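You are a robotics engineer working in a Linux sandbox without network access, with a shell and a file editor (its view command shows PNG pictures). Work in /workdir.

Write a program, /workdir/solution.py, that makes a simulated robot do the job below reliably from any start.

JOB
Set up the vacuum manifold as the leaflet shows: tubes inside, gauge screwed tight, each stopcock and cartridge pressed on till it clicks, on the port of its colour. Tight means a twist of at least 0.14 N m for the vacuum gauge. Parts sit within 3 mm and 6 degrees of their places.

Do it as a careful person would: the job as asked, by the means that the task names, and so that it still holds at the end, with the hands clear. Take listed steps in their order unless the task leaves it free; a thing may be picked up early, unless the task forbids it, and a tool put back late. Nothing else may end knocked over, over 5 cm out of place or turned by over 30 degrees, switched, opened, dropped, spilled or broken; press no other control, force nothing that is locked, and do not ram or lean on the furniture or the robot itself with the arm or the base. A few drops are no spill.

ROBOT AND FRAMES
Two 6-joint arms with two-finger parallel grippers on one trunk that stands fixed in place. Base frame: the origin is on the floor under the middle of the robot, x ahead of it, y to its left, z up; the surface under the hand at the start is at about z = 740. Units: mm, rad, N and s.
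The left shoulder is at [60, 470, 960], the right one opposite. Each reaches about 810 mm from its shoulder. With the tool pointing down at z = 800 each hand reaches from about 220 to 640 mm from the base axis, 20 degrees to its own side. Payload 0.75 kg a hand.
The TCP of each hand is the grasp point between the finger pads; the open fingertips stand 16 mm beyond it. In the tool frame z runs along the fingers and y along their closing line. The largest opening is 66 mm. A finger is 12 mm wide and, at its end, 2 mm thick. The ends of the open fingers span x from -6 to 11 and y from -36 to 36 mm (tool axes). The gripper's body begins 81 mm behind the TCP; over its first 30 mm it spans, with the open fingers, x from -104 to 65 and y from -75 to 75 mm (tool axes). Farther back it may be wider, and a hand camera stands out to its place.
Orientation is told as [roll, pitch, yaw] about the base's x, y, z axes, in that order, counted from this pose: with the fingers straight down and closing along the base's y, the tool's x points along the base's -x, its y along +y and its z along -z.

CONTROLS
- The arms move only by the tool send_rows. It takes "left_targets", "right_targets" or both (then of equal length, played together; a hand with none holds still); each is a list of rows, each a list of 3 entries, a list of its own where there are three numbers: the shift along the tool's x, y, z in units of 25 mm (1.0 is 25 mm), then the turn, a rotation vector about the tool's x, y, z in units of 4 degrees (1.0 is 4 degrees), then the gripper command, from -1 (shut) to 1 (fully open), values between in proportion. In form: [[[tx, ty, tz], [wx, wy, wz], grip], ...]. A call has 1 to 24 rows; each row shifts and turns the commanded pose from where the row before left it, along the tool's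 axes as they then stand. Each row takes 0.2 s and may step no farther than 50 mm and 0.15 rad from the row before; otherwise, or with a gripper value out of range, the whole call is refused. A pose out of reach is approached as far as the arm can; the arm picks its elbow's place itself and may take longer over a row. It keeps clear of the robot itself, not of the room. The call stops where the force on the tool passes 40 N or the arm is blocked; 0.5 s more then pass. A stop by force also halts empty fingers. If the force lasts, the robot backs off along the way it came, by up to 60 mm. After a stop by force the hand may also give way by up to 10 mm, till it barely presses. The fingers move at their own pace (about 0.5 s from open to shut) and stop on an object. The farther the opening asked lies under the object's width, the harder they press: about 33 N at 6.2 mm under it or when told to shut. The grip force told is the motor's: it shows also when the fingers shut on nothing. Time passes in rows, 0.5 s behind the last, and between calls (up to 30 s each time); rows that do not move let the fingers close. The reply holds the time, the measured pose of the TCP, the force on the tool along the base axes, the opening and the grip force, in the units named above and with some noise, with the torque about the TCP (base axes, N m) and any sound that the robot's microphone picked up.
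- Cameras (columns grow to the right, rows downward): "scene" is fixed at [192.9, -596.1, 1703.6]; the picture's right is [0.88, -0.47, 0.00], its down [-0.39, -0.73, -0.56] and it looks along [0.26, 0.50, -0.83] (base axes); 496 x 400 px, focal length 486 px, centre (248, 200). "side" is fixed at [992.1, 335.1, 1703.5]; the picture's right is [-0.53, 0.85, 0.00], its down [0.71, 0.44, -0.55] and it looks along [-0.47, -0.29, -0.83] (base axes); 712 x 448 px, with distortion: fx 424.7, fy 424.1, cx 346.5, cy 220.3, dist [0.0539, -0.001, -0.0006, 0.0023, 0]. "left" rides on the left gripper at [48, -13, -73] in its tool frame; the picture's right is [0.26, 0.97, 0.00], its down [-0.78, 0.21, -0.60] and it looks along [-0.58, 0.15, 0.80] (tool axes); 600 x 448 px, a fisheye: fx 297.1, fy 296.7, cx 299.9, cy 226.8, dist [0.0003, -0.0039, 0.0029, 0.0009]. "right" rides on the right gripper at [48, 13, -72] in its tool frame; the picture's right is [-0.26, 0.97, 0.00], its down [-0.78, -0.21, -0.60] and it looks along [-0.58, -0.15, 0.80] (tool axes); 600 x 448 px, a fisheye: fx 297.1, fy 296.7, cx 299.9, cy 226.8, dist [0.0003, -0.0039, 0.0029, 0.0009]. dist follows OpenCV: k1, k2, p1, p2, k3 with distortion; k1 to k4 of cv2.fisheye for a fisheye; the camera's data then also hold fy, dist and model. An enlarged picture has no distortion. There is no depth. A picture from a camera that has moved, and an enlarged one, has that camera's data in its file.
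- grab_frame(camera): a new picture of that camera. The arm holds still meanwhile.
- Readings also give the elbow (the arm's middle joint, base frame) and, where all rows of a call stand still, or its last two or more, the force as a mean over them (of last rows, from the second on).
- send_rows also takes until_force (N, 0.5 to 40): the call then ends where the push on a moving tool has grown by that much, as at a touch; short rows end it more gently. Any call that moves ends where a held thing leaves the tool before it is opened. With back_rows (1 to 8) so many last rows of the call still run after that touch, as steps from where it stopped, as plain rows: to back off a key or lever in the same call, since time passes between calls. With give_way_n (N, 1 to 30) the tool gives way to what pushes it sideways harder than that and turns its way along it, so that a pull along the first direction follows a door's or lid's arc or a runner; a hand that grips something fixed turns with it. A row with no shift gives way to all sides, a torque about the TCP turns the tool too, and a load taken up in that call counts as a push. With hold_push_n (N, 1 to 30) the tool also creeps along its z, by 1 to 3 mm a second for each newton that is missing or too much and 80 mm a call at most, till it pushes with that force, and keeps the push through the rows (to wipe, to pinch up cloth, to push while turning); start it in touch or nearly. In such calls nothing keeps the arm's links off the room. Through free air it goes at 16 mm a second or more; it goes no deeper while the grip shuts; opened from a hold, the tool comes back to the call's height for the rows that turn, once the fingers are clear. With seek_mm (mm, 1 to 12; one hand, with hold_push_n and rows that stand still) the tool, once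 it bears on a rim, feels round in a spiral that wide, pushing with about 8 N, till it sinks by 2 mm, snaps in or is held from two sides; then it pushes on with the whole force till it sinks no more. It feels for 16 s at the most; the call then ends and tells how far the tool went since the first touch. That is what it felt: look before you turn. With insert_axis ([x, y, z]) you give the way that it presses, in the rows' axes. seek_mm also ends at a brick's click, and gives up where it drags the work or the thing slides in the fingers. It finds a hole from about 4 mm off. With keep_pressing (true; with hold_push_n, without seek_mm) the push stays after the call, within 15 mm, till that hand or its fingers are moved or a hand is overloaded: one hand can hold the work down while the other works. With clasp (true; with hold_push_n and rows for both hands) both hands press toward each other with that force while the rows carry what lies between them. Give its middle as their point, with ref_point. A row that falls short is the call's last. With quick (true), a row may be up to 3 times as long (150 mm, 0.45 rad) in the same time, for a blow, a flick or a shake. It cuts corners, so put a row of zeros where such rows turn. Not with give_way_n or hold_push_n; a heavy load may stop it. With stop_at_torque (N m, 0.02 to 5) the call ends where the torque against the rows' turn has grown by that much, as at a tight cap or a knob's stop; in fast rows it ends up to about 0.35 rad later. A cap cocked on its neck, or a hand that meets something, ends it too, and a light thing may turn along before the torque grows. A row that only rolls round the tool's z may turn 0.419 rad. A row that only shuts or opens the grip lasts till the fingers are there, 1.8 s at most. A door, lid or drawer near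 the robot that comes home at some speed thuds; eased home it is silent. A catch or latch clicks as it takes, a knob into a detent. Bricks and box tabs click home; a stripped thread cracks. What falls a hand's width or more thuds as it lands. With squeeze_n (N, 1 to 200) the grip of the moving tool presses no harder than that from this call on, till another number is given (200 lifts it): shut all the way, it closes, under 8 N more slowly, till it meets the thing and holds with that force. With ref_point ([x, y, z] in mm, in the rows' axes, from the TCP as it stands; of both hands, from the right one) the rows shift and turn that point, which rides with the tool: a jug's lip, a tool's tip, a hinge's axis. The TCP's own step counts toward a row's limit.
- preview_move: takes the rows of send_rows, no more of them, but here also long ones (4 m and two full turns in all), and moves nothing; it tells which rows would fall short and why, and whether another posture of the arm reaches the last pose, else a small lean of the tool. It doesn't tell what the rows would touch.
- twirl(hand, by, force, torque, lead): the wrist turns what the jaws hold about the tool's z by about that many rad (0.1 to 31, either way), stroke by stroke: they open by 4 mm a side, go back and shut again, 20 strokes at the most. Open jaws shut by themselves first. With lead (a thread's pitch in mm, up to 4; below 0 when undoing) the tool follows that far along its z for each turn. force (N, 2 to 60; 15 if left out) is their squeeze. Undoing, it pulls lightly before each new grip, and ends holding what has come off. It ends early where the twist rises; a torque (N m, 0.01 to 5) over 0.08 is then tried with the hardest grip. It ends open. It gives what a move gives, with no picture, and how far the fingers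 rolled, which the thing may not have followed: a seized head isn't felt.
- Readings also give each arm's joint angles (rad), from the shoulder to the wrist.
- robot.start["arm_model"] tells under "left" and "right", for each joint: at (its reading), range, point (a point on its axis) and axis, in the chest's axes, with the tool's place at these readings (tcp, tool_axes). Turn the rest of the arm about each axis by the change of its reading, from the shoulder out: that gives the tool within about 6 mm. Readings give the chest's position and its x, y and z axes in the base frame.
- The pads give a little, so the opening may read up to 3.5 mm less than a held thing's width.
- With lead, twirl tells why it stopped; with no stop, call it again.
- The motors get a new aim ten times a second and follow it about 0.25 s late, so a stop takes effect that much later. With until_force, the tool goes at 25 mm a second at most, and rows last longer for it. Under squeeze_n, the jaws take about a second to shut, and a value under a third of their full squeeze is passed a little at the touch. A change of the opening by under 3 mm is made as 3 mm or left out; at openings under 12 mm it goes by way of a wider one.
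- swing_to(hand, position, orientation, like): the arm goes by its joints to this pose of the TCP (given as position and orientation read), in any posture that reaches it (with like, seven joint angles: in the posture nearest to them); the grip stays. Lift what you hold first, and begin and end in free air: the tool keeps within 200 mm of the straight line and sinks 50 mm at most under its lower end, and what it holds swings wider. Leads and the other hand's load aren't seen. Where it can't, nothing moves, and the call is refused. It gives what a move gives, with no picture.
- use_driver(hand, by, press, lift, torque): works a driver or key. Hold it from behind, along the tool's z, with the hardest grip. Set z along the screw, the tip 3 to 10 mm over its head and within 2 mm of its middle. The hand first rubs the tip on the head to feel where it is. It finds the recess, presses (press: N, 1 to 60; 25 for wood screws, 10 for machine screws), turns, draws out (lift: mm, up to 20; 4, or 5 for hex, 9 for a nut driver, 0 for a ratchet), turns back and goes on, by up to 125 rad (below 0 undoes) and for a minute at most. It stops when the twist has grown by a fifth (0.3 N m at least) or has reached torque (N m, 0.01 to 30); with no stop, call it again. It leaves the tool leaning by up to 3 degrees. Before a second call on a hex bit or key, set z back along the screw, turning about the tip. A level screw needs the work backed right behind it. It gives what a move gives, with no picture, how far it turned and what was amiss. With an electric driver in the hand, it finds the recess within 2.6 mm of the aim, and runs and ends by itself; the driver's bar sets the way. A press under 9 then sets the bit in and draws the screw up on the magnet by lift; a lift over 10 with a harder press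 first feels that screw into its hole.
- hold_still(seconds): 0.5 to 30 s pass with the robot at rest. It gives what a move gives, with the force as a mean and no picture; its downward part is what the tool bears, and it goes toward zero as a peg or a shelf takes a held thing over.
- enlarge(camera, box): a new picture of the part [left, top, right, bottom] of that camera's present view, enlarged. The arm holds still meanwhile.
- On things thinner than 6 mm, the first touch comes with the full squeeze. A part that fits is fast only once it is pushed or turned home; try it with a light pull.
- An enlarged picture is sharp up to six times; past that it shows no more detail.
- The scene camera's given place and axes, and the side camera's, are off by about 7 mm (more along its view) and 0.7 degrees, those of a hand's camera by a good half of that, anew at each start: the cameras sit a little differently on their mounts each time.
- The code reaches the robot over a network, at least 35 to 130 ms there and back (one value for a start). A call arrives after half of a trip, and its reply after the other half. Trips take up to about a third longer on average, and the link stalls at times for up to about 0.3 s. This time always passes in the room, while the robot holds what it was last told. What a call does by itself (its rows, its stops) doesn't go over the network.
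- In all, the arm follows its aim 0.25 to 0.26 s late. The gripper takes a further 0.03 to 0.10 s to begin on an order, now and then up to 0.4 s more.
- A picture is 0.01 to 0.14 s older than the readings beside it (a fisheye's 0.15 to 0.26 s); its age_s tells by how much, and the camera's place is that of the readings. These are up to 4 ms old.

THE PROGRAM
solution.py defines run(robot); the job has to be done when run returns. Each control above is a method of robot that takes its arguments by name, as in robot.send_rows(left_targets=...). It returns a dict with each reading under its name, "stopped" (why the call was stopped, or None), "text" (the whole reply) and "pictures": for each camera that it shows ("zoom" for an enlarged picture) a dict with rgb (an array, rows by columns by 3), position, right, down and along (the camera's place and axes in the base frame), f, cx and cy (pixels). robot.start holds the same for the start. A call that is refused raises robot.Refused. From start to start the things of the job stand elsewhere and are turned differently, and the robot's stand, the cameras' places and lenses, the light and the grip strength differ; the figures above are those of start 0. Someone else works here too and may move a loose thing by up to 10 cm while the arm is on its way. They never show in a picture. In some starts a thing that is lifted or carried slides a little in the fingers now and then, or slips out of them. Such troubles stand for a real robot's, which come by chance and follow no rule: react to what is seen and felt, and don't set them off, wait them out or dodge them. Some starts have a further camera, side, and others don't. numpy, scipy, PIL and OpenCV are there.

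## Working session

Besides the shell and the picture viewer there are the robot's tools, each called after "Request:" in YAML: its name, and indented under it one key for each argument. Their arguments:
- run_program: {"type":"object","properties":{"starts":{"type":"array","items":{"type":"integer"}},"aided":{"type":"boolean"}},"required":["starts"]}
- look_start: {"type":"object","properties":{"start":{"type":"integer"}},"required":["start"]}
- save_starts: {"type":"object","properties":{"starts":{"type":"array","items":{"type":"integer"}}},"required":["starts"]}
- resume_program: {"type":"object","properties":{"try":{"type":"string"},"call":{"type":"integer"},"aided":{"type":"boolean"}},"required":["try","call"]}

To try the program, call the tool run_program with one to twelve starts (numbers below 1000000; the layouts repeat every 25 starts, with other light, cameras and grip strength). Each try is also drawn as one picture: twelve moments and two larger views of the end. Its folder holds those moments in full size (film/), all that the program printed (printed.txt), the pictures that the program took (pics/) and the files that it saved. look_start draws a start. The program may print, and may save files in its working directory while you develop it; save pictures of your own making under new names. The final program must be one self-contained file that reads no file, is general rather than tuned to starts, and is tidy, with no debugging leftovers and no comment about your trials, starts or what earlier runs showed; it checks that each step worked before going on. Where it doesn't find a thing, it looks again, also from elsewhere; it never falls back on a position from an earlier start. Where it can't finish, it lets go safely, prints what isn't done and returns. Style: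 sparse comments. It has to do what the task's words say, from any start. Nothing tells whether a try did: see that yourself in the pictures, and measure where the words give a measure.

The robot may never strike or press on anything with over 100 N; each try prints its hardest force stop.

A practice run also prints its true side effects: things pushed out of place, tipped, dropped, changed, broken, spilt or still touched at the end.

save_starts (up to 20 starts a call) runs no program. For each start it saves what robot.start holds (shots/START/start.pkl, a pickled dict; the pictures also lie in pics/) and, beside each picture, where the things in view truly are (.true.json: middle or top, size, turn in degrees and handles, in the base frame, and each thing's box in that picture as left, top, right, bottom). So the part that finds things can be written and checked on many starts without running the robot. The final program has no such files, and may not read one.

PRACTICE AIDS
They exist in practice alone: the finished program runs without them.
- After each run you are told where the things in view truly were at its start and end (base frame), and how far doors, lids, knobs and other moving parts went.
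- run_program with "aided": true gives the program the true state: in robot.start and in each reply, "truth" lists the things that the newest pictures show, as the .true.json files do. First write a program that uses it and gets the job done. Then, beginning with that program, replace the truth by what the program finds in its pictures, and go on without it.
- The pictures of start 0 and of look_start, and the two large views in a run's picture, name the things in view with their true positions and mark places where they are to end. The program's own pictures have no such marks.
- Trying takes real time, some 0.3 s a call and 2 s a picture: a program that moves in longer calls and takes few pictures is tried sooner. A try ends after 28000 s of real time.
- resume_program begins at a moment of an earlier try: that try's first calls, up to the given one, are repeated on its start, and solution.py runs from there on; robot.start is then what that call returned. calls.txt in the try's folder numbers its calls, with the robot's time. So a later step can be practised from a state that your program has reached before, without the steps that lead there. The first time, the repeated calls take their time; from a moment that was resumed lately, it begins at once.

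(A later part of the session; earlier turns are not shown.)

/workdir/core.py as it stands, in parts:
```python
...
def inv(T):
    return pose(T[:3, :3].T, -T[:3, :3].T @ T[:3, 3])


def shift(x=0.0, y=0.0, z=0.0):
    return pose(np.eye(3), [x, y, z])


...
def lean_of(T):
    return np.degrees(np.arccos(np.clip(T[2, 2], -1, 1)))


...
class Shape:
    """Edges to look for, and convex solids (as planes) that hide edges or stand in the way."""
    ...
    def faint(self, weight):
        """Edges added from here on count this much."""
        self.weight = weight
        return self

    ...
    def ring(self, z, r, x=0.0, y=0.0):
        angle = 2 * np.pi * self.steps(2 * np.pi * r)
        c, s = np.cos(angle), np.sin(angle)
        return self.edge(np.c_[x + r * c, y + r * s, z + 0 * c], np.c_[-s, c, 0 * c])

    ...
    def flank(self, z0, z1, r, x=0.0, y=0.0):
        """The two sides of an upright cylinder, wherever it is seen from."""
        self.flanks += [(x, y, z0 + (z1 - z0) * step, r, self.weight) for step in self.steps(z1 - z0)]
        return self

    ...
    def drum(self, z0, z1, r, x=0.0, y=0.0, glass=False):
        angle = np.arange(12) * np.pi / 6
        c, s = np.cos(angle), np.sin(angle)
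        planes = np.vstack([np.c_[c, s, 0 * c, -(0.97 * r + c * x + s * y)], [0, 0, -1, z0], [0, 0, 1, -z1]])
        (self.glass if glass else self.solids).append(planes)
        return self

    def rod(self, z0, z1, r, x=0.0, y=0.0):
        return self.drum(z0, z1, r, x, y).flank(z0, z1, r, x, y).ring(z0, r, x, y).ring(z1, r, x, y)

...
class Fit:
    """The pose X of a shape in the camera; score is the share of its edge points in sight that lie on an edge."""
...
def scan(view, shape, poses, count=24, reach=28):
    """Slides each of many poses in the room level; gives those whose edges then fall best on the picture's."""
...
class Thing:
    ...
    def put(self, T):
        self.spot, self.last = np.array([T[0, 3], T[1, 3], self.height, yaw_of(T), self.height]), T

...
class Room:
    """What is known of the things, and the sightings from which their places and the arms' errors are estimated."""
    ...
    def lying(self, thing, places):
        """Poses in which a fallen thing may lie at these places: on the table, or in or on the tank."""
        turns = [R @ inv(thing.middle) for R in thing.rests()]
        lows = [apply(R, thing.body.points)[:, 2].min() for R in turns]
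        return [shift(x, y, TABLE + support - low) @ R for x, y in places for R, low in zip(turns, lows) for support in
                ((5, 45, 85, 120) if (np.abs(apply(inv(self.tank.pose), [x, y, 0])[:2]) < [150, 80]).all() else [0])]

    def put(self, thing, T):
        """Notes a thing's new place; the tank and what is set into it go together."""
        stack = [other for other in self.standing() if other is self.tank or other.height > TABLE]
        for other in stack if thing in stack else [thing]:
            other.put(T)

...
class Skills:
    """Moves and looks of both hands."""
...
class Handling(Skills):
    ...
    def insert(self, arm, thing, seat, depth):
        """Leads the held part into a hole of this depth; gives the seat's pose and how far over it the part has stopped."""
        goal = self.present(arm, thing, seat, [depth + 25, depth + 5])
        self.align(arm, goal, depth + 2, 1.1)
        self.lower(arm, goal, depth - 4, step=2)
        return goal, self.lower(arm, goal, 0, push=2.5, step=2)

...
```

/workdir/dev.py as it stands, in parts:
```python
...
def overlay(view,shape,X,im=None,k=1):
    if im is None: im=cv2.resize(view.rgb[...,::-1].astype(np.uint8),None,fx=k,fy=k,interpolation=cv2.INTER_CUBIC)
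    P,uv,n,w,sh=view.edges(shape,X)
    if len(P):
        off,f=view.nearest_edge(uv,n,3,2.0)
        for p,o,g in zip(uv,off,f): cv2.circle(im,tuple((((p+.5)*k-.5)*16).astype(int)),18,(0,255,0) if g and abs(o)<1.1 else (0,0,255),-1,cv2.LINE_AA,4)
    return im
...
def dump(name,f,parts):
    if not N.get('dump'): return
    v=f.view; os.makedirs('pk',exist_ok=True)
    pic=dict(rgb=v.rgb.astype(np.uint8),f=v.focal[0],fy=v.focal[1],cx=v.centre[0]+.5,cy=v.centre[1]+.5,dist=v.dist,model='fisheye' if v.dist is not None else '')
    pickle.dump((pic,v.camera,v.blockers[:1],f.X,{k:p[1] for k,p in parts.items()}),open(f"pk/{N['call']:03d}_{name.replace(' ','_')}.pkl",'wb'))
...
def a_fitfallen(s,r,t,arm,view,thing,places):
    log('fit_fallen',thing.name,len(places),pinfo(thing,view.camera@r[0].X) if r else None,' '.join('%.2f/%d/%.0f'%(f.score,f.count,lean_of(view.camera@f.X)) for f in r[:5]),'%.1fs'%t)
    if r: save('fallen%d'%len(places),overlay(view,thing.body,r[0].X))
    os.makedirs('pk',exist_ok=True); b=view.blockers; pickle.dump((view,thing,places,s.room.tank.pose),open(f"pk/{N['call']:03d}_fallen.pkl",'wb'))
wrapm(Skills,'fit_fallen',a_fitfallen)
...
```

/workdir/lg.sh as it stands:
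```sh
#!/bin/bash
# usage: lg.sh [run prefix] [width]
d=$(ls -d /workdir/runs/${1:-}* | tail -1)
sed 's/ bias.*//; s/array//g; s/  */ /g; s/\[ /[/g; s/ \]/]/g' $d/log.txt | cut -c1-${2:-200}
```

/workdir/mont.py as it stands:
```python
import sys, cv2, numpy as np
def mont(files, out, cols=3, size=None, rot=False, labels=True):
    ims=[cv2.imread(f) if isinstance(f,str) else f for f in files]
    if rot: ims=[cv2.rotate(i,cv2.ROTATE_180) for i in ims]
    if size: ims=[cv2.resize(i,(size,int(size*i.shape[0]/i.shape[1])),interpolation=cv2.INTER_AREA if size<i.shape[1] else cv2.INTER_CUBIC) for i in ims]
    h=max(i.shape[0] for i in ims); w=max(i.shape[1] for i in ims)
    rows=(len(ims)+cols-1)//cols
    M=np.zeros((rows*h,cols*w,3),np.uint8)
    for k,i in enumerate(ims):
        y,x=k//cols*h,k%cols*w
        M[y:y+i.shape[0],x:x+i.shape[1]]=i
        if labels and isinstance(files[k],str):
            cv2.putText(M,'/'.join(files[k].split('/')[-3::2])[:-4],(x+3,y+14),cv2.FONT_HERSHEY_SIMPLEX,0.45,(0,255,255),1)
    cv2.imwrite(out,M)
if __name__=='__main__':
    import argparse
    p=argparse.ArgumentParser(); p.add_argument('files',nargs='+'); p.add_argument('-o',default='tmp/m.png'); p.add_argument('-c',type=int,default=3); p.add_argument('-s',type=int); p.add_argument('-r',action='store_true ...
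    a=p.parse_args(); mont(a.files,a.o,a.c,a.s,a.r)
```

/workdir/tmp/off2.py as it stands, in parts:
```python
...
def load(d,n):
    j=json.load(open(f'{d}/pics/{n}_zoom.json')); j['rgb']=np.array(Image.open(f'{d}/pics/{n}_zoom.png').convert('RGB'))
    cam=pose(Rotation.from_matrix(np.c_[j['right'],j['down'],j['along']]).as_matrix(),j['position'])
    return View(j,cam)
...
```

```bash
cd /workdir && ./lg.sh 032_start28 220 | grep -E "stopcock rack|SLOT" | head -5; echo; ./lg.sh 032_start55 150 | sed -n '/DROP/,$p' | grep -E "DROP|righting|TRUTH|RETRY|====|fit_fallen gauge 1|FAIL|lower|took" | cut -c1-140| awk 'NR<14 || /True|DROP|====|RETRY/' | head -40; echo; ./lg.sh 032_start57 170 | sed -n '/===== 0/,$p' | grep -E "DROP|righting|TRUTH|RETRY|====|fit_fallen gauge 1|FAIL|lower|inspect" | head -36
```

```text
[24] hunt right stopcock rack (([349.3, -284. , 736.2]), 118.5, 'lean 4.8', '0.73 0.78') all 0.77/0.88 0.73/0.78 0.68/0.76 0.59/0.90 0.43/0.84 0.68/0.62 0.75/0.62 0.30/0.99 0.63/0.75 0.56/0.98 0.64/0.90 0.78/0.62 1.8s
[26] SLOT switch 0.60 -> 0.67
[26] measure right stopcock rack (([346.2, -260.8, 740.3]), 118.7, 'lean 0.2') sc 0.67 sh 0.86 n 422 d [38.4 -0.1 1.9] [1.2 0.2 -0.5] 1.3s
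[38] measure right stopcock rack (([343.7, -252.7, 740.5]), 122.3, 'lean 0.2') sc 0.72 sh 0.91 n 364 d [3. 3. -0.2] [-0.3 0.1 -0.2] 1.3s
[41] measure right stopcock rack (([344.1, -253.2, 740.2]), 122.2, 'lean 0.3') sc 0.72 sh 0.78 n 360 d [-0.2 -0.2 -0.3] [-0.4 0.2 -0.2] 1.1s

[46] DROP gauge [379.2 -390.1 879.2]
[46] RETRY Lost('test drop')
[55] TRUTH [('manifold tank', [485.0, 64.0, 793.0], 0, -88.0)]
[58] fit_fallen gauge 1 [359.5 -460.3 761.8] lean 179 yaw 180 0.84/232/179 0.43/89/5 0.37/90/60 0.36/74/53 0.35/75/61 1.6s
[58] righting tool lean 40 -> 50 [340. -469.9 760.] lean 90 yaw 0 False 0.5s
[60] measure right gauge FAIL sc 0.24 sh 1.00 n 63 d [0. -3.8 -0.1] [0.1 0.2 0.] 0.6s
[63] fit_fallen gauge 1 [359.7 -461.6 761.8] lean 179 yaw 180 0.89/243/179 0.46/96/1 0.37/82/55 0.34/76/57 0.34/75/58 1.7s
[75] lower to -1 push 1.5 got [-0.6 -0.1 -0.] [-0. -0.2 -0.] F [-3. 1.6 8.1] gap 38.5
[82] fit_fallen gauge 1 [351.2 -467.9 760.8] lean 90 yaw -86 0.49/105/90 0.45/99/90 0.28/77/87 0.24/60/61 0.23/62/89 1.7s
[83] fit_fallen gauge 1 [514.3 -563.1 766.4] lean 0 yaw -0 0.46/100/0 0.27/57/58 0.24/52/64 0.23/47/70 0.22/49/61 1.6s
[86] fit_fallen gauge 1 [350.9 -468.6 762.8] lean 90 yaw -87 0.48/107/90 0.47/110/90 0.35/84/59 0.31/75/57 0.31/79/88 1.7s
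[87] fit_fallen gauge 1 [457.1 -674. 752.3] lean 178 yaw -180 0.55/83/178 0.42/54/50 0.39/53/98 0.39/49/63 0.37/47/51 1.4s
[90] fit_fallen gauge 1 [546.3 -579.9 761.6] lean 91 yaw -36 0.38/82/91 0.34/72/88 0.31/79/95 0.29/60/67 0.27/59/89 1.7s
[111] righting tool lean 44 -> 45 [378.5 -391.3 769.] lean 0 yaw -132 True 0.1s
[167] righting tool lean 44 -> 45 [378.5 -391.3 769.] lean 0 yaw 78 True 0.1s
[220] righting tool lean 45 -> 45 [378.5 -391.3 769.] lean 0 yaw 78 True 0.1s
[287] righting tool lean 44 -> 45 [378.5 -391.3 769.] lean 0 yaw 78 True 0.1s
[344] righting tool lean 45 -> 45 [378.5 -391.3 769.] lean 0 yaw 78 True 0.1s
[400] righting tool lean 44 -> 45 [378.5 -391.3 769.] lean 0 yaw 78 True 0.1s
[479] ===== 1
[493] DROP gauge [374.1 -394.5 781.8]
[493] RETRY Lost('test drop')
[505] righting tool lean 0 -> 0 [374.8 -394.3 769.1] lean 0 yaw 8 True 0.6s
[552] ===== 2
[596] RETRY Failed('a gauge could not be taken')
[647] RETRY Failed('a gauge could not be taken')
[701] RETRY Failed('a gauge could not be taken')
[753] RETRY Failed('a gauge could not be taken')

[41] ===== 0
[49] inspect gauge True sc 0.67 sh 0.88 n 128 pinch [-0.5 -0.1 11.5] tip d [0.4 0.1 0.2] rot [-0.4 0.5 0.] lean 0.6 gap 38.1 0.4s
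[51] DROP gauge [447.3 -368.5 881.6]
[51] RETRY Lost('test drop')
[60] TRUTH [('manifold tank', [456.0, 4.0, 793.0], 0, -95.0)]
[63] fit_fallen gauge 1 [377.2 -403.9 761.6] lean 179 yaw -180 0.85/223/179 0.48/97/5 0.36/84/56 0.35/78/59 0.35/86/57 1.6s
[63] righting tool lean 40 -> 50 [375.1 -411.4 760.] lean 90 yaw 30 False 0.5s
[73] inspect gauge True sc 0.73 sh 0.97 n 168 pinch [0.4 -0. 12.5] tip d [-0.2 -0.1 -0.] rot [-0.1 0.9 -0.] lean 179.1 gap 38.4 0.4s
[76] inspect gauge True sc 0.74 sh 0.97 n 172 pinch [0.4 -0.1 12.4] tip d [0.1 -0. -0.] rot [-0. -0. 0.1] lean 90.3 gap 38.4 0.4s
[78] lower to -1 push 1.5 got [-3.2 1.3 -0.6] [0. 0.2 0.7] F [-3.1 -0.3 5.9] gap 38.4
[85] fit_fallen gauge 1 [364. -411.4 757.8] lean 90 yaw -61 0.59/148/90 0.42/118/91 0.42/108/61 0.40/92/59 0.37/84/61 1.6s
[88] fit_fallen gauge 1 [366. -410.2 763.] lean 90 yaw 117 0.57/145/90 0.54/137/90 0.47/111/57 0.43/93/61 0.42/100/59 1.6s
[89] fit_fallen gauge 1 [169. -452.8 768.2] lean 91 yaw 180 0.51/98/91 0.17/39/63 0.17/41/88 0.13/29/90 0.12/27/59 1.6s
[92] fit_fallen gauge 1 [363.2 -410.8 760.6] lean 91 yaw 117 0.54/128/91 0.36/86/61 0.32/82/179 0.29/73/89 0.31/81/59 1.7s
[93] fit_fallen gauge 1 [535.8 -530.2 755.3] lean 56 yaw 11 0.27/26/56 0.24/24/60 0.18/19/56 0.28/48/56 0.05/8/60 1.5s
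[94] fit_fallen gauge 1 [646.8 -577.7 759.9] lean 93 yaw -95 0.33/42/93 0.2s
[97] fit_fallen gauge 1 [366.2 -410.6 761.1] lean 90 yaw 121 0.67/160/90 0.38/90/60 0.37/82/89 0.37/94/90 0.35/79/88 1.5s
[98] fit_fallen gauge 1 [560.9 -425.6 760.9] lean 89 yaw -0 0.46/50/89 0.38/37/97 0.34/36/1 0.33/45/91 0.31/32/95 1.1s
[99] fit_fallen gauge 1 [564.6 -575.4 759.4] lean 91 yaw -4 0.41/85/91 0.40/85/91 0.35/75/91 0.28/57/58 0.26/51/59 1.5s
[102] fit_fallen gauge 1 [375.2 -430.5 759.6] lean 90 yaw -72 0.65/140/90 0.61/142/89 0.39/92/60 0.38/104/92 0.38/86/59 1.6s
[105] fit_fallen gauge 1 [104.1 -649.6 766.6] lean 90 yaw -180 0.57/113/90 0.31/69/93 0.24/59/177 0.26/60/59 0.25/54/60 1.4s
[106] fit_fallen gauge 1 [428.5 -658.9 764.8] lean 1 yaw -0 0.47/99/1 0.43/102/83 0.32/76/62 0.31/76/60 0.26/63/92 1.5s
[107] fit_fallen gauge 1 [119.1 -455.3 759.6] lean 60 yaw 84 0.35/82/60 0.35/99/89 0.34/72/60 0.34/79/91 0.34/87/91 1.6s
[111] fit_fallen gauge 1 [341.7 -172.9 754.] lean 61 yaw 24 0.32/43/61 0.31/36/63 0.32/52/60 0.30/37/59 0.34/65/62 1.3s
[115] fit_fallen gauge 1 [455.4 -665.3 754.3] lean 176 yaw -180 0.46/94/176 0.45/90/3 0.38/78/57 0.38/83/54 0.37/80/56 1.5s
[116] fit_fallen gauge 1 [554.2 -708.9 759.3] lean 60 yaw 120 0.37/79/60 0.36/77/62 0.33/70/59 0.32/68/58 0.32/71/55 1.5s
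[117] fit_fallen gauge 1 [560. -570.6 749.4] lean 61 yaw -168 0.42/90/61 0.41/89/60 0.36/79/59 0.36/81/59 0.32/71/58 1.4s
[120] fit_fallen gauge 1 [590.3 -233.6 761.4] lean 87 yaw -96 0.45/56/87 0.24/30/91 0.31/62/62 0.23/31/93 0.27/41/59 1.5s
[121] fit_fallen gauge 1 [366. -411.3 762.1] lean 90 yaw -66 0.78/151/90 0.77/146/90 0.48/96/86 0.47/77/93 0.46/76/54 1.7s
[121] righting tool lean 45 -> 45 [446.2 -369.5 769.5] lean 0 yaw 76 True 0.1s
[129] inspect gauge True sc 0.72 sh 0.90 n 153 pinch [-0.5 -0. 12.4] tip d [0.1 -0. -0.1] rot [-0. 0. 0.] lean 90.0 gap 38.1 0.4s
[132] inspect gauge True sc 0.68 sh 0.90 n 141 pinch [-0.5 -0. 12.4] tip d [-0. -0. 0.] rot [0. -0. -0.] lean 0.3 gap 38.1 0.3s
[135] inspect gauge True sc 0.71 sh 0.90 n 150 pinch [-0.5 -0. 12.4] tip d [0. 0. -0.] rot [-0. 0. 0.] lean 0.2 gap 38.1 0.3s
[139] lower to 5.0 push 0 got [-0.3 -0.5 6.5] [-0.1 -0. 0.2] F [-2.5 -0.2 2.3] gap 38.1
[140] lower to 0 push 2.5 got [0. -0.4 -0.1] [-0.1 -0. -0.2] F [-0.3 0. 3.] gap 38.1
[152] inspect gauge True sc 0.69 sh 0.89 n 132 pinch [-0.2 -0.1 12.1] tip d [0.1 0.1 0.4] rot [-0.3 0.4 0.] lean 0.9 gap 38.4 0.3s
```

```bash
cd /workdir && ls runs/032_start55/ov | sed -n '/^5[5-9]/p' | head -8; python3 mont.py runs/032_start57/ov/085_fallen1.jpg runs/032_start57/ov/121_fallen1.jpg runs/032_start55/ov/082_fallen1.jpg runs/032_start57/ov/049_held_gauge.jpg runs/032_start57/ov/132_held_gauge.jpg runs/032_start57/ov/073_held_gauge.jpg -o tmp/a.png -c 3 -s 480
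```

```text
554_stopcock_rack.jpg
556_stopcock_rack.jpg
560_stopcock_rack.jpg
565_stopcock_rack.jpg
567_stopcock_rack.jpg
571_stopcock_rack.jpg
576_stopcock_rack.jpg
578_stopcock_rack.jpg
```

View /workdir/tmp/a.png

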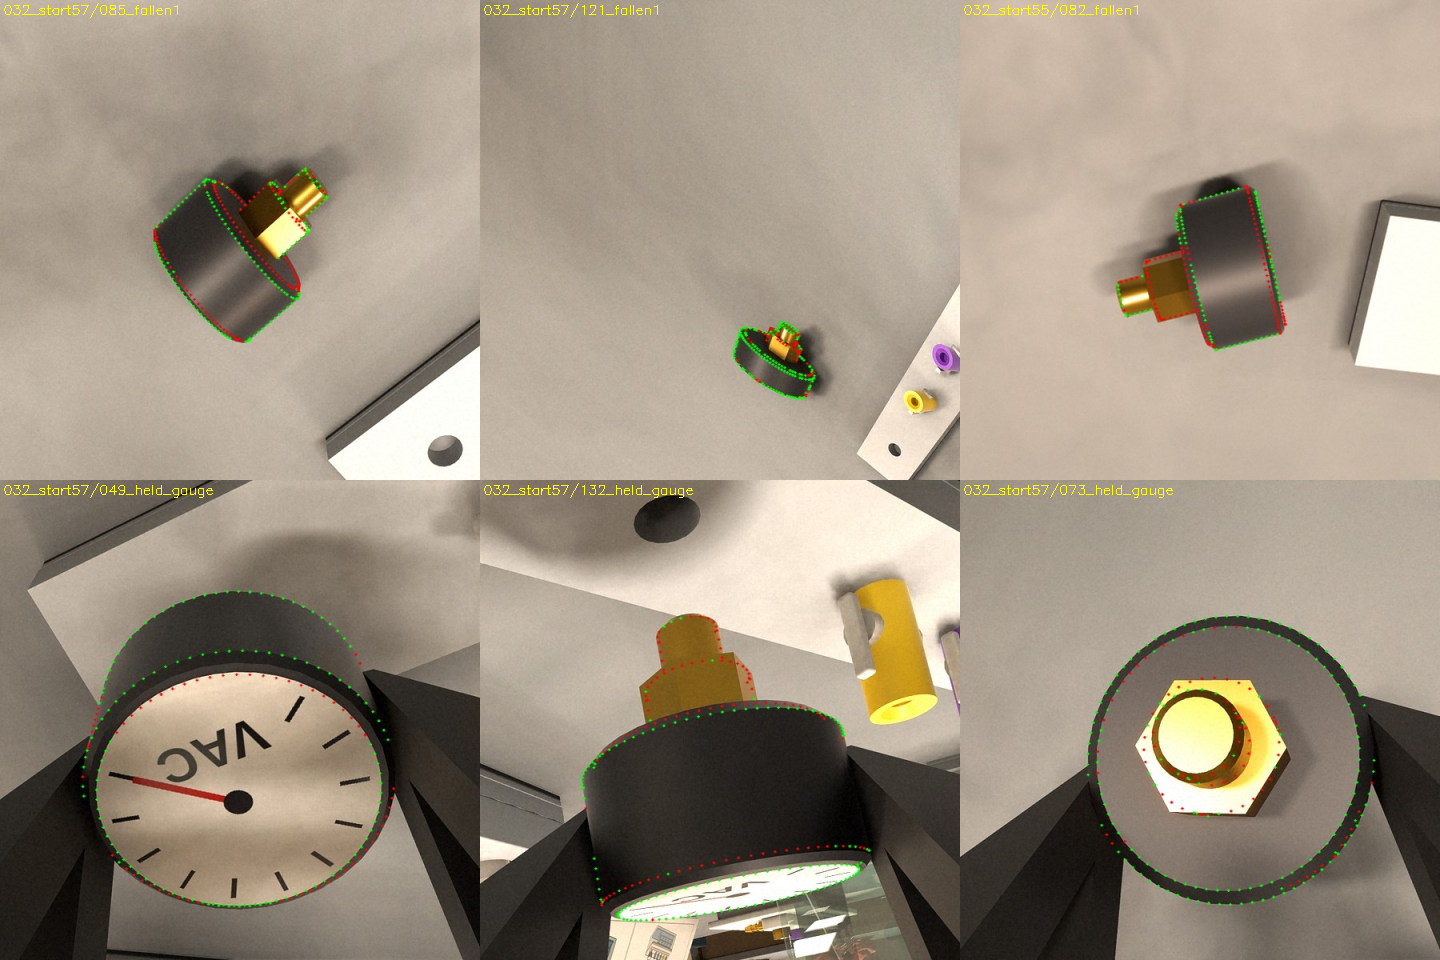

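```bash
cd /workdir && cat > tmp/g2.py <<'E'
import sys,glob; sys.path.insert(0,'/workdir')
from dev import *
import core
def gauge(p):
    z1,zb,rb,zn,rn,zs,rs=p
    return Shape(1.5).rod(23,z1,20).ring(43.4,18).drum(zb,43.4,18).faint(0.5).ring(zb,rb).flank(zn,zb,rn).drum(zn,zb,8).ring(zn,rn).rod(zs,zn,rs)
p=np.array([42.2,21.4,18,10,8.2,0.8,4.7])
V=[]
class J(Skills):
    def __init__(s,tank): s.room=Room([]); s.room.tank.put(tank)
    def add_blockers(s,*a): pass
for f in ['032_start57/pk/063','032_start57/pk/085','032_start57/pk/088','032_start57/pk/092','032_start57/pk/097','032_start55/pk/082','032_start55/pk/086','032_start55/pk/058','032_start56/pk/066','032_start55/pk/111','032_start55/pk/167','032_start55/pk/505']:
    v,t,pl,tank=pickle.load(open('runs/'+f+'_fallen.pkl','rb')); v.blockers=v.blockers[:1]; t.body=gauge(p)
    r=core.Skills.__dict__['fit_fallen'].__closure__[1].cell_contents(J(tank),None,v,t,pl) if 0 else None
    g=scan(v,t.body,J(tank).room.lying(t,pl)); fits=sorted([Fit(v,t.body,inv(v.camera)@T,(10,.2),frame=t.middle) for T in g],key=lambda f:(.45-f.score)*f.total)
    V.append([v,fits[0].X]); print(f,'%.2f %.0f'%(fits[0].score,lean_of(v.camera@fits[0].X)),v.focal[0])
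pickle.dump(V,open('tmp/gV.pkl','wb'))
def sc(p,keep=False):
    G=gauge(p); s=[]
    for a in V:
        f=Fit(a[0],G,a[1],(10,.2),(5,4,3,3),frame=shift(z=30)); s.append(f.score)
        if keep: a[1]=f.X
    return np.array(s)
best=sc(p,True).mean()
for step in (.5,.5,.25,.12):
    for i in range(len(p)):
        for d in (step,-step):
            while True:
                q=p.copy(); q[i]+=d; s=sc(q).mean()
                if s>best+.001: best,p=s,q
                else: break
    print(list(p.round(2)),best,list((sc(p,True)*100).round()))
ims=[cv2.resize(overlay(v,gauge(p),X),(400,400)) for v,X in V[:8]]
cv2.imwrite('tmp/a.png',np.vstack([np.hstack(ims[:4]),np.hstack(ims[4:])]))
E
python3 tmp/g2.py
```

```text
032_start57/pk/063 0.86 180 977.4
032_start57/pk/085 0.67 90 1256.3
032_start57/pk/088 0.60 91 1412.2
032_start57/pk/092 0.69 91 968.2
032_start57/pk/097 0.79 90 962.7
032_start55/pk/082 0.43 88 1296.3
032_start55/pk/086 0.64 90 1416.6
032_start55/pk/058 0.83 180 1176.0
032_start56/pk/066 0.88 180 1256.3
032_start55/pk/111 0.94 90 346.3
032_start55/pk/167 0.80 90 343.8
032_start55/pk/505 0.87 1 1288.8
[42.2, 20.9, 18.0, 10.0, 8.7, 0.8, 4.7] 0.7973772342322732 [83.0, 78.0, 76.0, 78.0, 87.0, 50.0, 73.0, 85.0, 87.0, 95.0, 76.0, 87.0]
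[42.2, 20.9, 18.0, 10.0, 8.7, 0.8, 4.7] 0.7973772342322732 [84.0, 78.0, 76.0, 78.0, 87.0, 50.0, 74.0, 86.0, 87.0, 95.0, 76.0, 87.0]
[42.2, 20.9, 18.0, 10.0, 8.7, 0.8, 4.95] 0.803009455955869 [88.0, 78.0, 76.0, 80.0, 87.0, 50.0, 72.0, 86.0, 88.0, 96.0, 75.0, 87.0]
[42.2, 21.02, 18.0, 10.0, 8.7, 0.8, 4.95] 0.8079984732215199 [88.0, 78.0, 77.0, 81.0, 87.0, 51.0, 71.0, 86.0, 88.0, 95.0, 80.0, 87.0]
```

```bash
cd /workdir && ./lg.sh 032_start55 165 | awk -F'[][]' '($2>=110 && $2<=128)' | grep -v -E "^\[[0-9]+\] (travel|fit_fallen gauge 49)" | head -14; echo ...;  ./lg.sh 032_start55 165 | awk -F'[][]' '($2>=505 && $2<=562)' | grep -E "lower|inspect|jaws|measure|took" | head -30
```

```text
[111] fit_fallen gauge 1 [347.5 -447.4 759.3] lean 89 yaw -87 0.81/147/89 0.81/147/89 0.49/90/90 0.47/75/93 0.45/79/93 1.5s
[111] righting tool lean 44 -> 45 [378.5 -391.3 769.] lean 0 yaw -132 True 0.1s
[114] measure right gauge FAIL sc 0.09 sh 1.00 n 18 d [7.3 -7. -3.6] [0.9 -0.5 0.] 0.5s
[118] fit_fallen gauge 1 [351.5 -532.3 759.4] lean 90 yaw 98 0.67/155/90 0.46/113/90 0.28/63/66 0.28/66/58 0.28/61/60 1.5s
[119] fit_fallen gauge 1 [512.3 -560.3 765.1] lean 0 yaw -0 0.46/101/0 0.37/94/178 0.32/73/83 0.29/69/87 0.26/51/56 1.6s
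[120] fit_fallen gauge 1 [548.7 -577.9 764.6] lean 91 yaw -25 0.39/77/91 0.36/71/91 0.29/64/174 0.28/57/93 0.25/48/56 1.6s
[123] fit_fallen gauge 1 [353.1 -531.8 762.1] lean 90 yaw 95 0.69/167/90 0.69/166/90 0.34/75/63 0.29/63/60 0.29/71/92 1.6s
[126] fit_fallen gauge 1 [349.9 -531.7 759.2] lean 90 yaw 100 0.68/161/90 0.32/79/92 0.30/64/90 0.31/72/91 0.30/67/58 1.6s
[127] fit_fallen gauge 1 [439.5 -652.8 752.] lean 2 yaw -0 0.47/95/2 0.41/71/44 0.40/90/90 0.39/94/90 0.35/78/58 1.6s
[128] fit_fallen gauge 1 [549.1 -582.6 756.] lean 86 yaw 134 0.44/80/86 0.39/70/87 0.34/58/90 0.26/38/60 0.15/15/62 1.4s
...
[507] measure right gauge FAIL sc 0.27 sh 0.79 n 46 d [6. 2.9 -6.] [1.2 -2.9 0.] 0.5s
[514] measure right gauge FAIL sc 0.48 sh 0.83 n 83 d [3.3 2.4 0.] [1.1 -1.6 -0.] 0.5s
[517] jaws [('right', 0.0, 38.2, 33.0, ([376.6, -394.3, 776.]))]
[519] inspect gauge True sc 0.83 sh 0.90 n 156 pinch [-0.6 -0.1 9.8] tip d [-1.2 0.1 -2.] rot [-0.4 0.2 -0.] lean 0.5 gap 38.2 0.3s
[521] inspect gauge True sc 0.85 sh 0.90 n 162 pinch [-0.6 -0.1 9.8] tip d [-0. 0. 0.] rot [-0. -0. -0.] lean 0.1 gap 38.2 0.3s
[522] measure right stopcock rack (([425.8, -266.9, 739.7]), -112.0, 'lean 0.7') sc 0.91 sh 0.13 n 80 d [-0.2 0.4 -0.2] [-0.4 -0.5 -0.4] 0.6s
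[524] inspect gauge True sc 0.83 sh 0.90 n 158 pinch [-0.6 -0.1 9.8] tip d [0. 0. -0.] rot [-0. 0. -0.] lean 0.5 gap 38.2 0.3s
[525] measure right stopcock rack (([425.5, -266.5, 740.2]), -111.8, 'lean 0.2') sc 0.88 sh 0.12 n 74 d [-0.4 -0.2 0.3] [-0.2 -0. -0.1] 0.6s
[527] lower to 5.0 push 0 got [-0.7 0.2 6.1] [0.2 0.1 0.1] F [-1.7 0.6 1.7] gap 38.2
[528] lower to 0 push 2.5 got [-1.4 -0.5 -0.6] [-0. 0.1 0.1] F [3.4 1.2 1.3] gap 38.2
[529] jaws [('right', 0.0, 38.2, 33.0, ([372.9, -394.6, 788.4]))]
[530] jaws [('right', 56, 56.2, 0.0, ([372.9, -394.6, 788.4]))]
[533] measure right stopcock rack FAIL sc 0.58 sh 0.38 n 151 d [0.2 0.4 -0.1] [0.2 0.1 -0.] 0.9s
[535] measure right stopcock rack (([425. , -266.7, 740.4]), -111.8, 'lean 0.1') sc 0.76 sh 0.93 n 462 d [-0. -0.4 0.5] [0.1 -0. -0.1] 1.5s
[539] measure right stopcock rack FAIL sc 0.58 sh 0.33 n 106 d [-0.3 0. 0.4] [-0.7 0. -0.] 0.8s
[542] jaws [('right', 0.0, 38.2, 32.9, ([374.1, -394.5, 790.8]))]
[544] inspect gauge True sc 0.89 sh 0.91 n 173 pinch [0.6 -0.1 24.7] tip d [1.4 -0.1 12.9] rot [-0.1 0.3 0.] lean 0.7 gap 38.2 0.3s
[544] took ('gauge', 0) 21.1s
[546] inspect gauge True sc 0.89 sh 0.91 n 173 pinch [0.6 -0.1 24.8] tip d [-0. -0. 0.] rot [0. -0. -0.] lean 0.3 gap 38.2 0.3s
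[549] lower to -1 push 1.5 got [-0.2 -0.7 -1.1] [0. -0.1 -0.1] F [2.1 0.1 1.3] gap 38.2
[550] jaws [('right', 0.0, 38.2, 33.5, ([374.6, -393. , 802.7]))]
[551] jaws [('right', 54.2, 54.4, 0.1, ([374.6, -392.4, 802.6]))]
[554] measure right stopcock rack FAIL sc 0.64 sh 0.39 n 163 d [-0.1 -0.2 -0.8] [-0.1 -0.2 -0.1] 0.9s
[556] measure right stopcock rack (([424.7, -267.1, 740.3]), -111.8, 'lean 0.0') sc 0.76 sh 0.92 n 464 d [0.4 -0.4 0.3] [-0. -0. -0.1] 1.5s
[560] measure right stopcock rack FAIL sc 0.53 sh 0.33 n 97 d [-0.1 1.2 -1.4] [0.3 0.5 -0.2] 0.9s
[561] jaws [('right', 0.0, 0.0, 25.7, ([373.3, -394.9, 790.5]))]
[562] jaws [('right', 52, 51.8, 0.0, ([373.2, -394.9, 790.5]))]
```

```bash
cd /workdir && python3 mont.py runs/032_start55/ov/505_fallen1.jpg runs/032_start55/ov/525_stopcock_rack.jpg runs/032_start55/ov/535_stopcock_rack.jpg runs/032_start55/ov/556_stopcock_rack.jpg -o tmp/a.png -c 4 -s 440;  ./lg.sh 032_start55 165 | awk -F'[][]' '($2>=440 && $2<=505)' | grep -E "lower|inspect|jaws|took|DROP|fit_fallen gauge 1" | tail -22; grep -o '{"name": "vacuum gauge[^}]*}' runs/032_start55/truth.txt | tail -1 | cut -c1-250
```

```text
[441] jaws [('right', 0.0, 38.2, 33.2, ([350.8, -529.7, 767.7]))]
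[443] inspect gauge False sc 0.54 sh 0.78 n 105 pinch [-6.3 0.2 8.6] tip d [-6.7 1.1 -4.] rot [-1.1 0.9 1.] lean 90.7 gap 38.2 0.3s
[446] inspect gauge False sc 0.54 sh 0.84 n 115 pinch [-5.8 0.1 10.] tip d [-5.1 0.4 -3.8] rot [-0.4 3.8 0.4] lean 3.7 gap 38.2 0.3s
[449] inspect gauge True sc 0.57 sh 0.83 n 106 pinch [-5. 0.1 9.1] tip d [-4.3 0.5 -4.8] rot [-0.4 3.9 0.5] lean 3.9 gap 38.2 0.3s
[456] lower to 5.0 push 0 got [0.2 -2.1 6.9] [-0.4 -0.1 -0.1] F [0.1 -0.5 -0.3] gap 38.2
[457] lower to 0 push 2.5 got [-0.3 -0.4 -0.7] [0. 0.1 -0.1] F [0.8 0.1 -0.2] gap 38.2
[458] jaws [('right', 0.0, 38.2, 33.0, ([373.8, -404.6, 780.8]))]
[459] jaws [('right', 56, 56.2, 0.1, ([374.2, -404.7, 781.1]))]
[470] jaws [('right', 0.0, 38.5, 32.8, ([374. , -394.2, 791.3]))]
[472] inspect gauge True sc 0.89 sh 0.87 n 167 pinch [-2.4 -0.2 25.] tip d [-1.2 -0.1 12.6] rot [-0.1 0.4 -0.] lean 0.7 gap 38.5 0.3s
[472] took ('gauge', 0) 704.8s
[474] inspect gauge True sc 0.90 sh 0.87 n 171 pinch [-2.4 -0.2 25.] tip d [-0. -0. 0.] rot [0. -0. -0.] lean 0.3 gap 38.5 0.3s
[476] lower to -1 push 1.5 got [0.7 -1. -0.9] [-0.3 0. -0.] F [0.9 0.3 0.6] gap 38.5
[477] jaws [('right', 0.0, 38.5, 32.7, ([371.8, -395.2, 803.1]))]
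[478] jaws [('right', 54.5, 54.4, 0.1, ([372.1, -395.1, 803.2]))]
[489] jaws [('right', 0.0, 38.5, 32.9, ([375. , -393.9, 791.3]))]
[491] inspect gauge True sc 0.84 sh 0.91 n 162 pinch [0.8 0. 24.8] tip d [0.9 0. 12.4] rot [0. 0.4 -0.] lean 0.5 gap 38.5 0.3s
[491] took ('gauge', 0) 3.8s
[493] DROP gauge [374.1 -394.5 781.8]
[494] jaws [('right', 46.4, 46.4, 0.1, ([375.1, -393.7, 838.7]))]
[495] jaws [('right', 66.0, 65.9, 0.1, ([375.3, -393.6, 838.8]))]
[505] fit_fallen gauge 1 [376.2 -394.5 754.7] lean 0 yaw 0 0.96/163/0 0.85/198/180 0.41/67/58 0.32/56/58 0.30/53/59 1.3s
```

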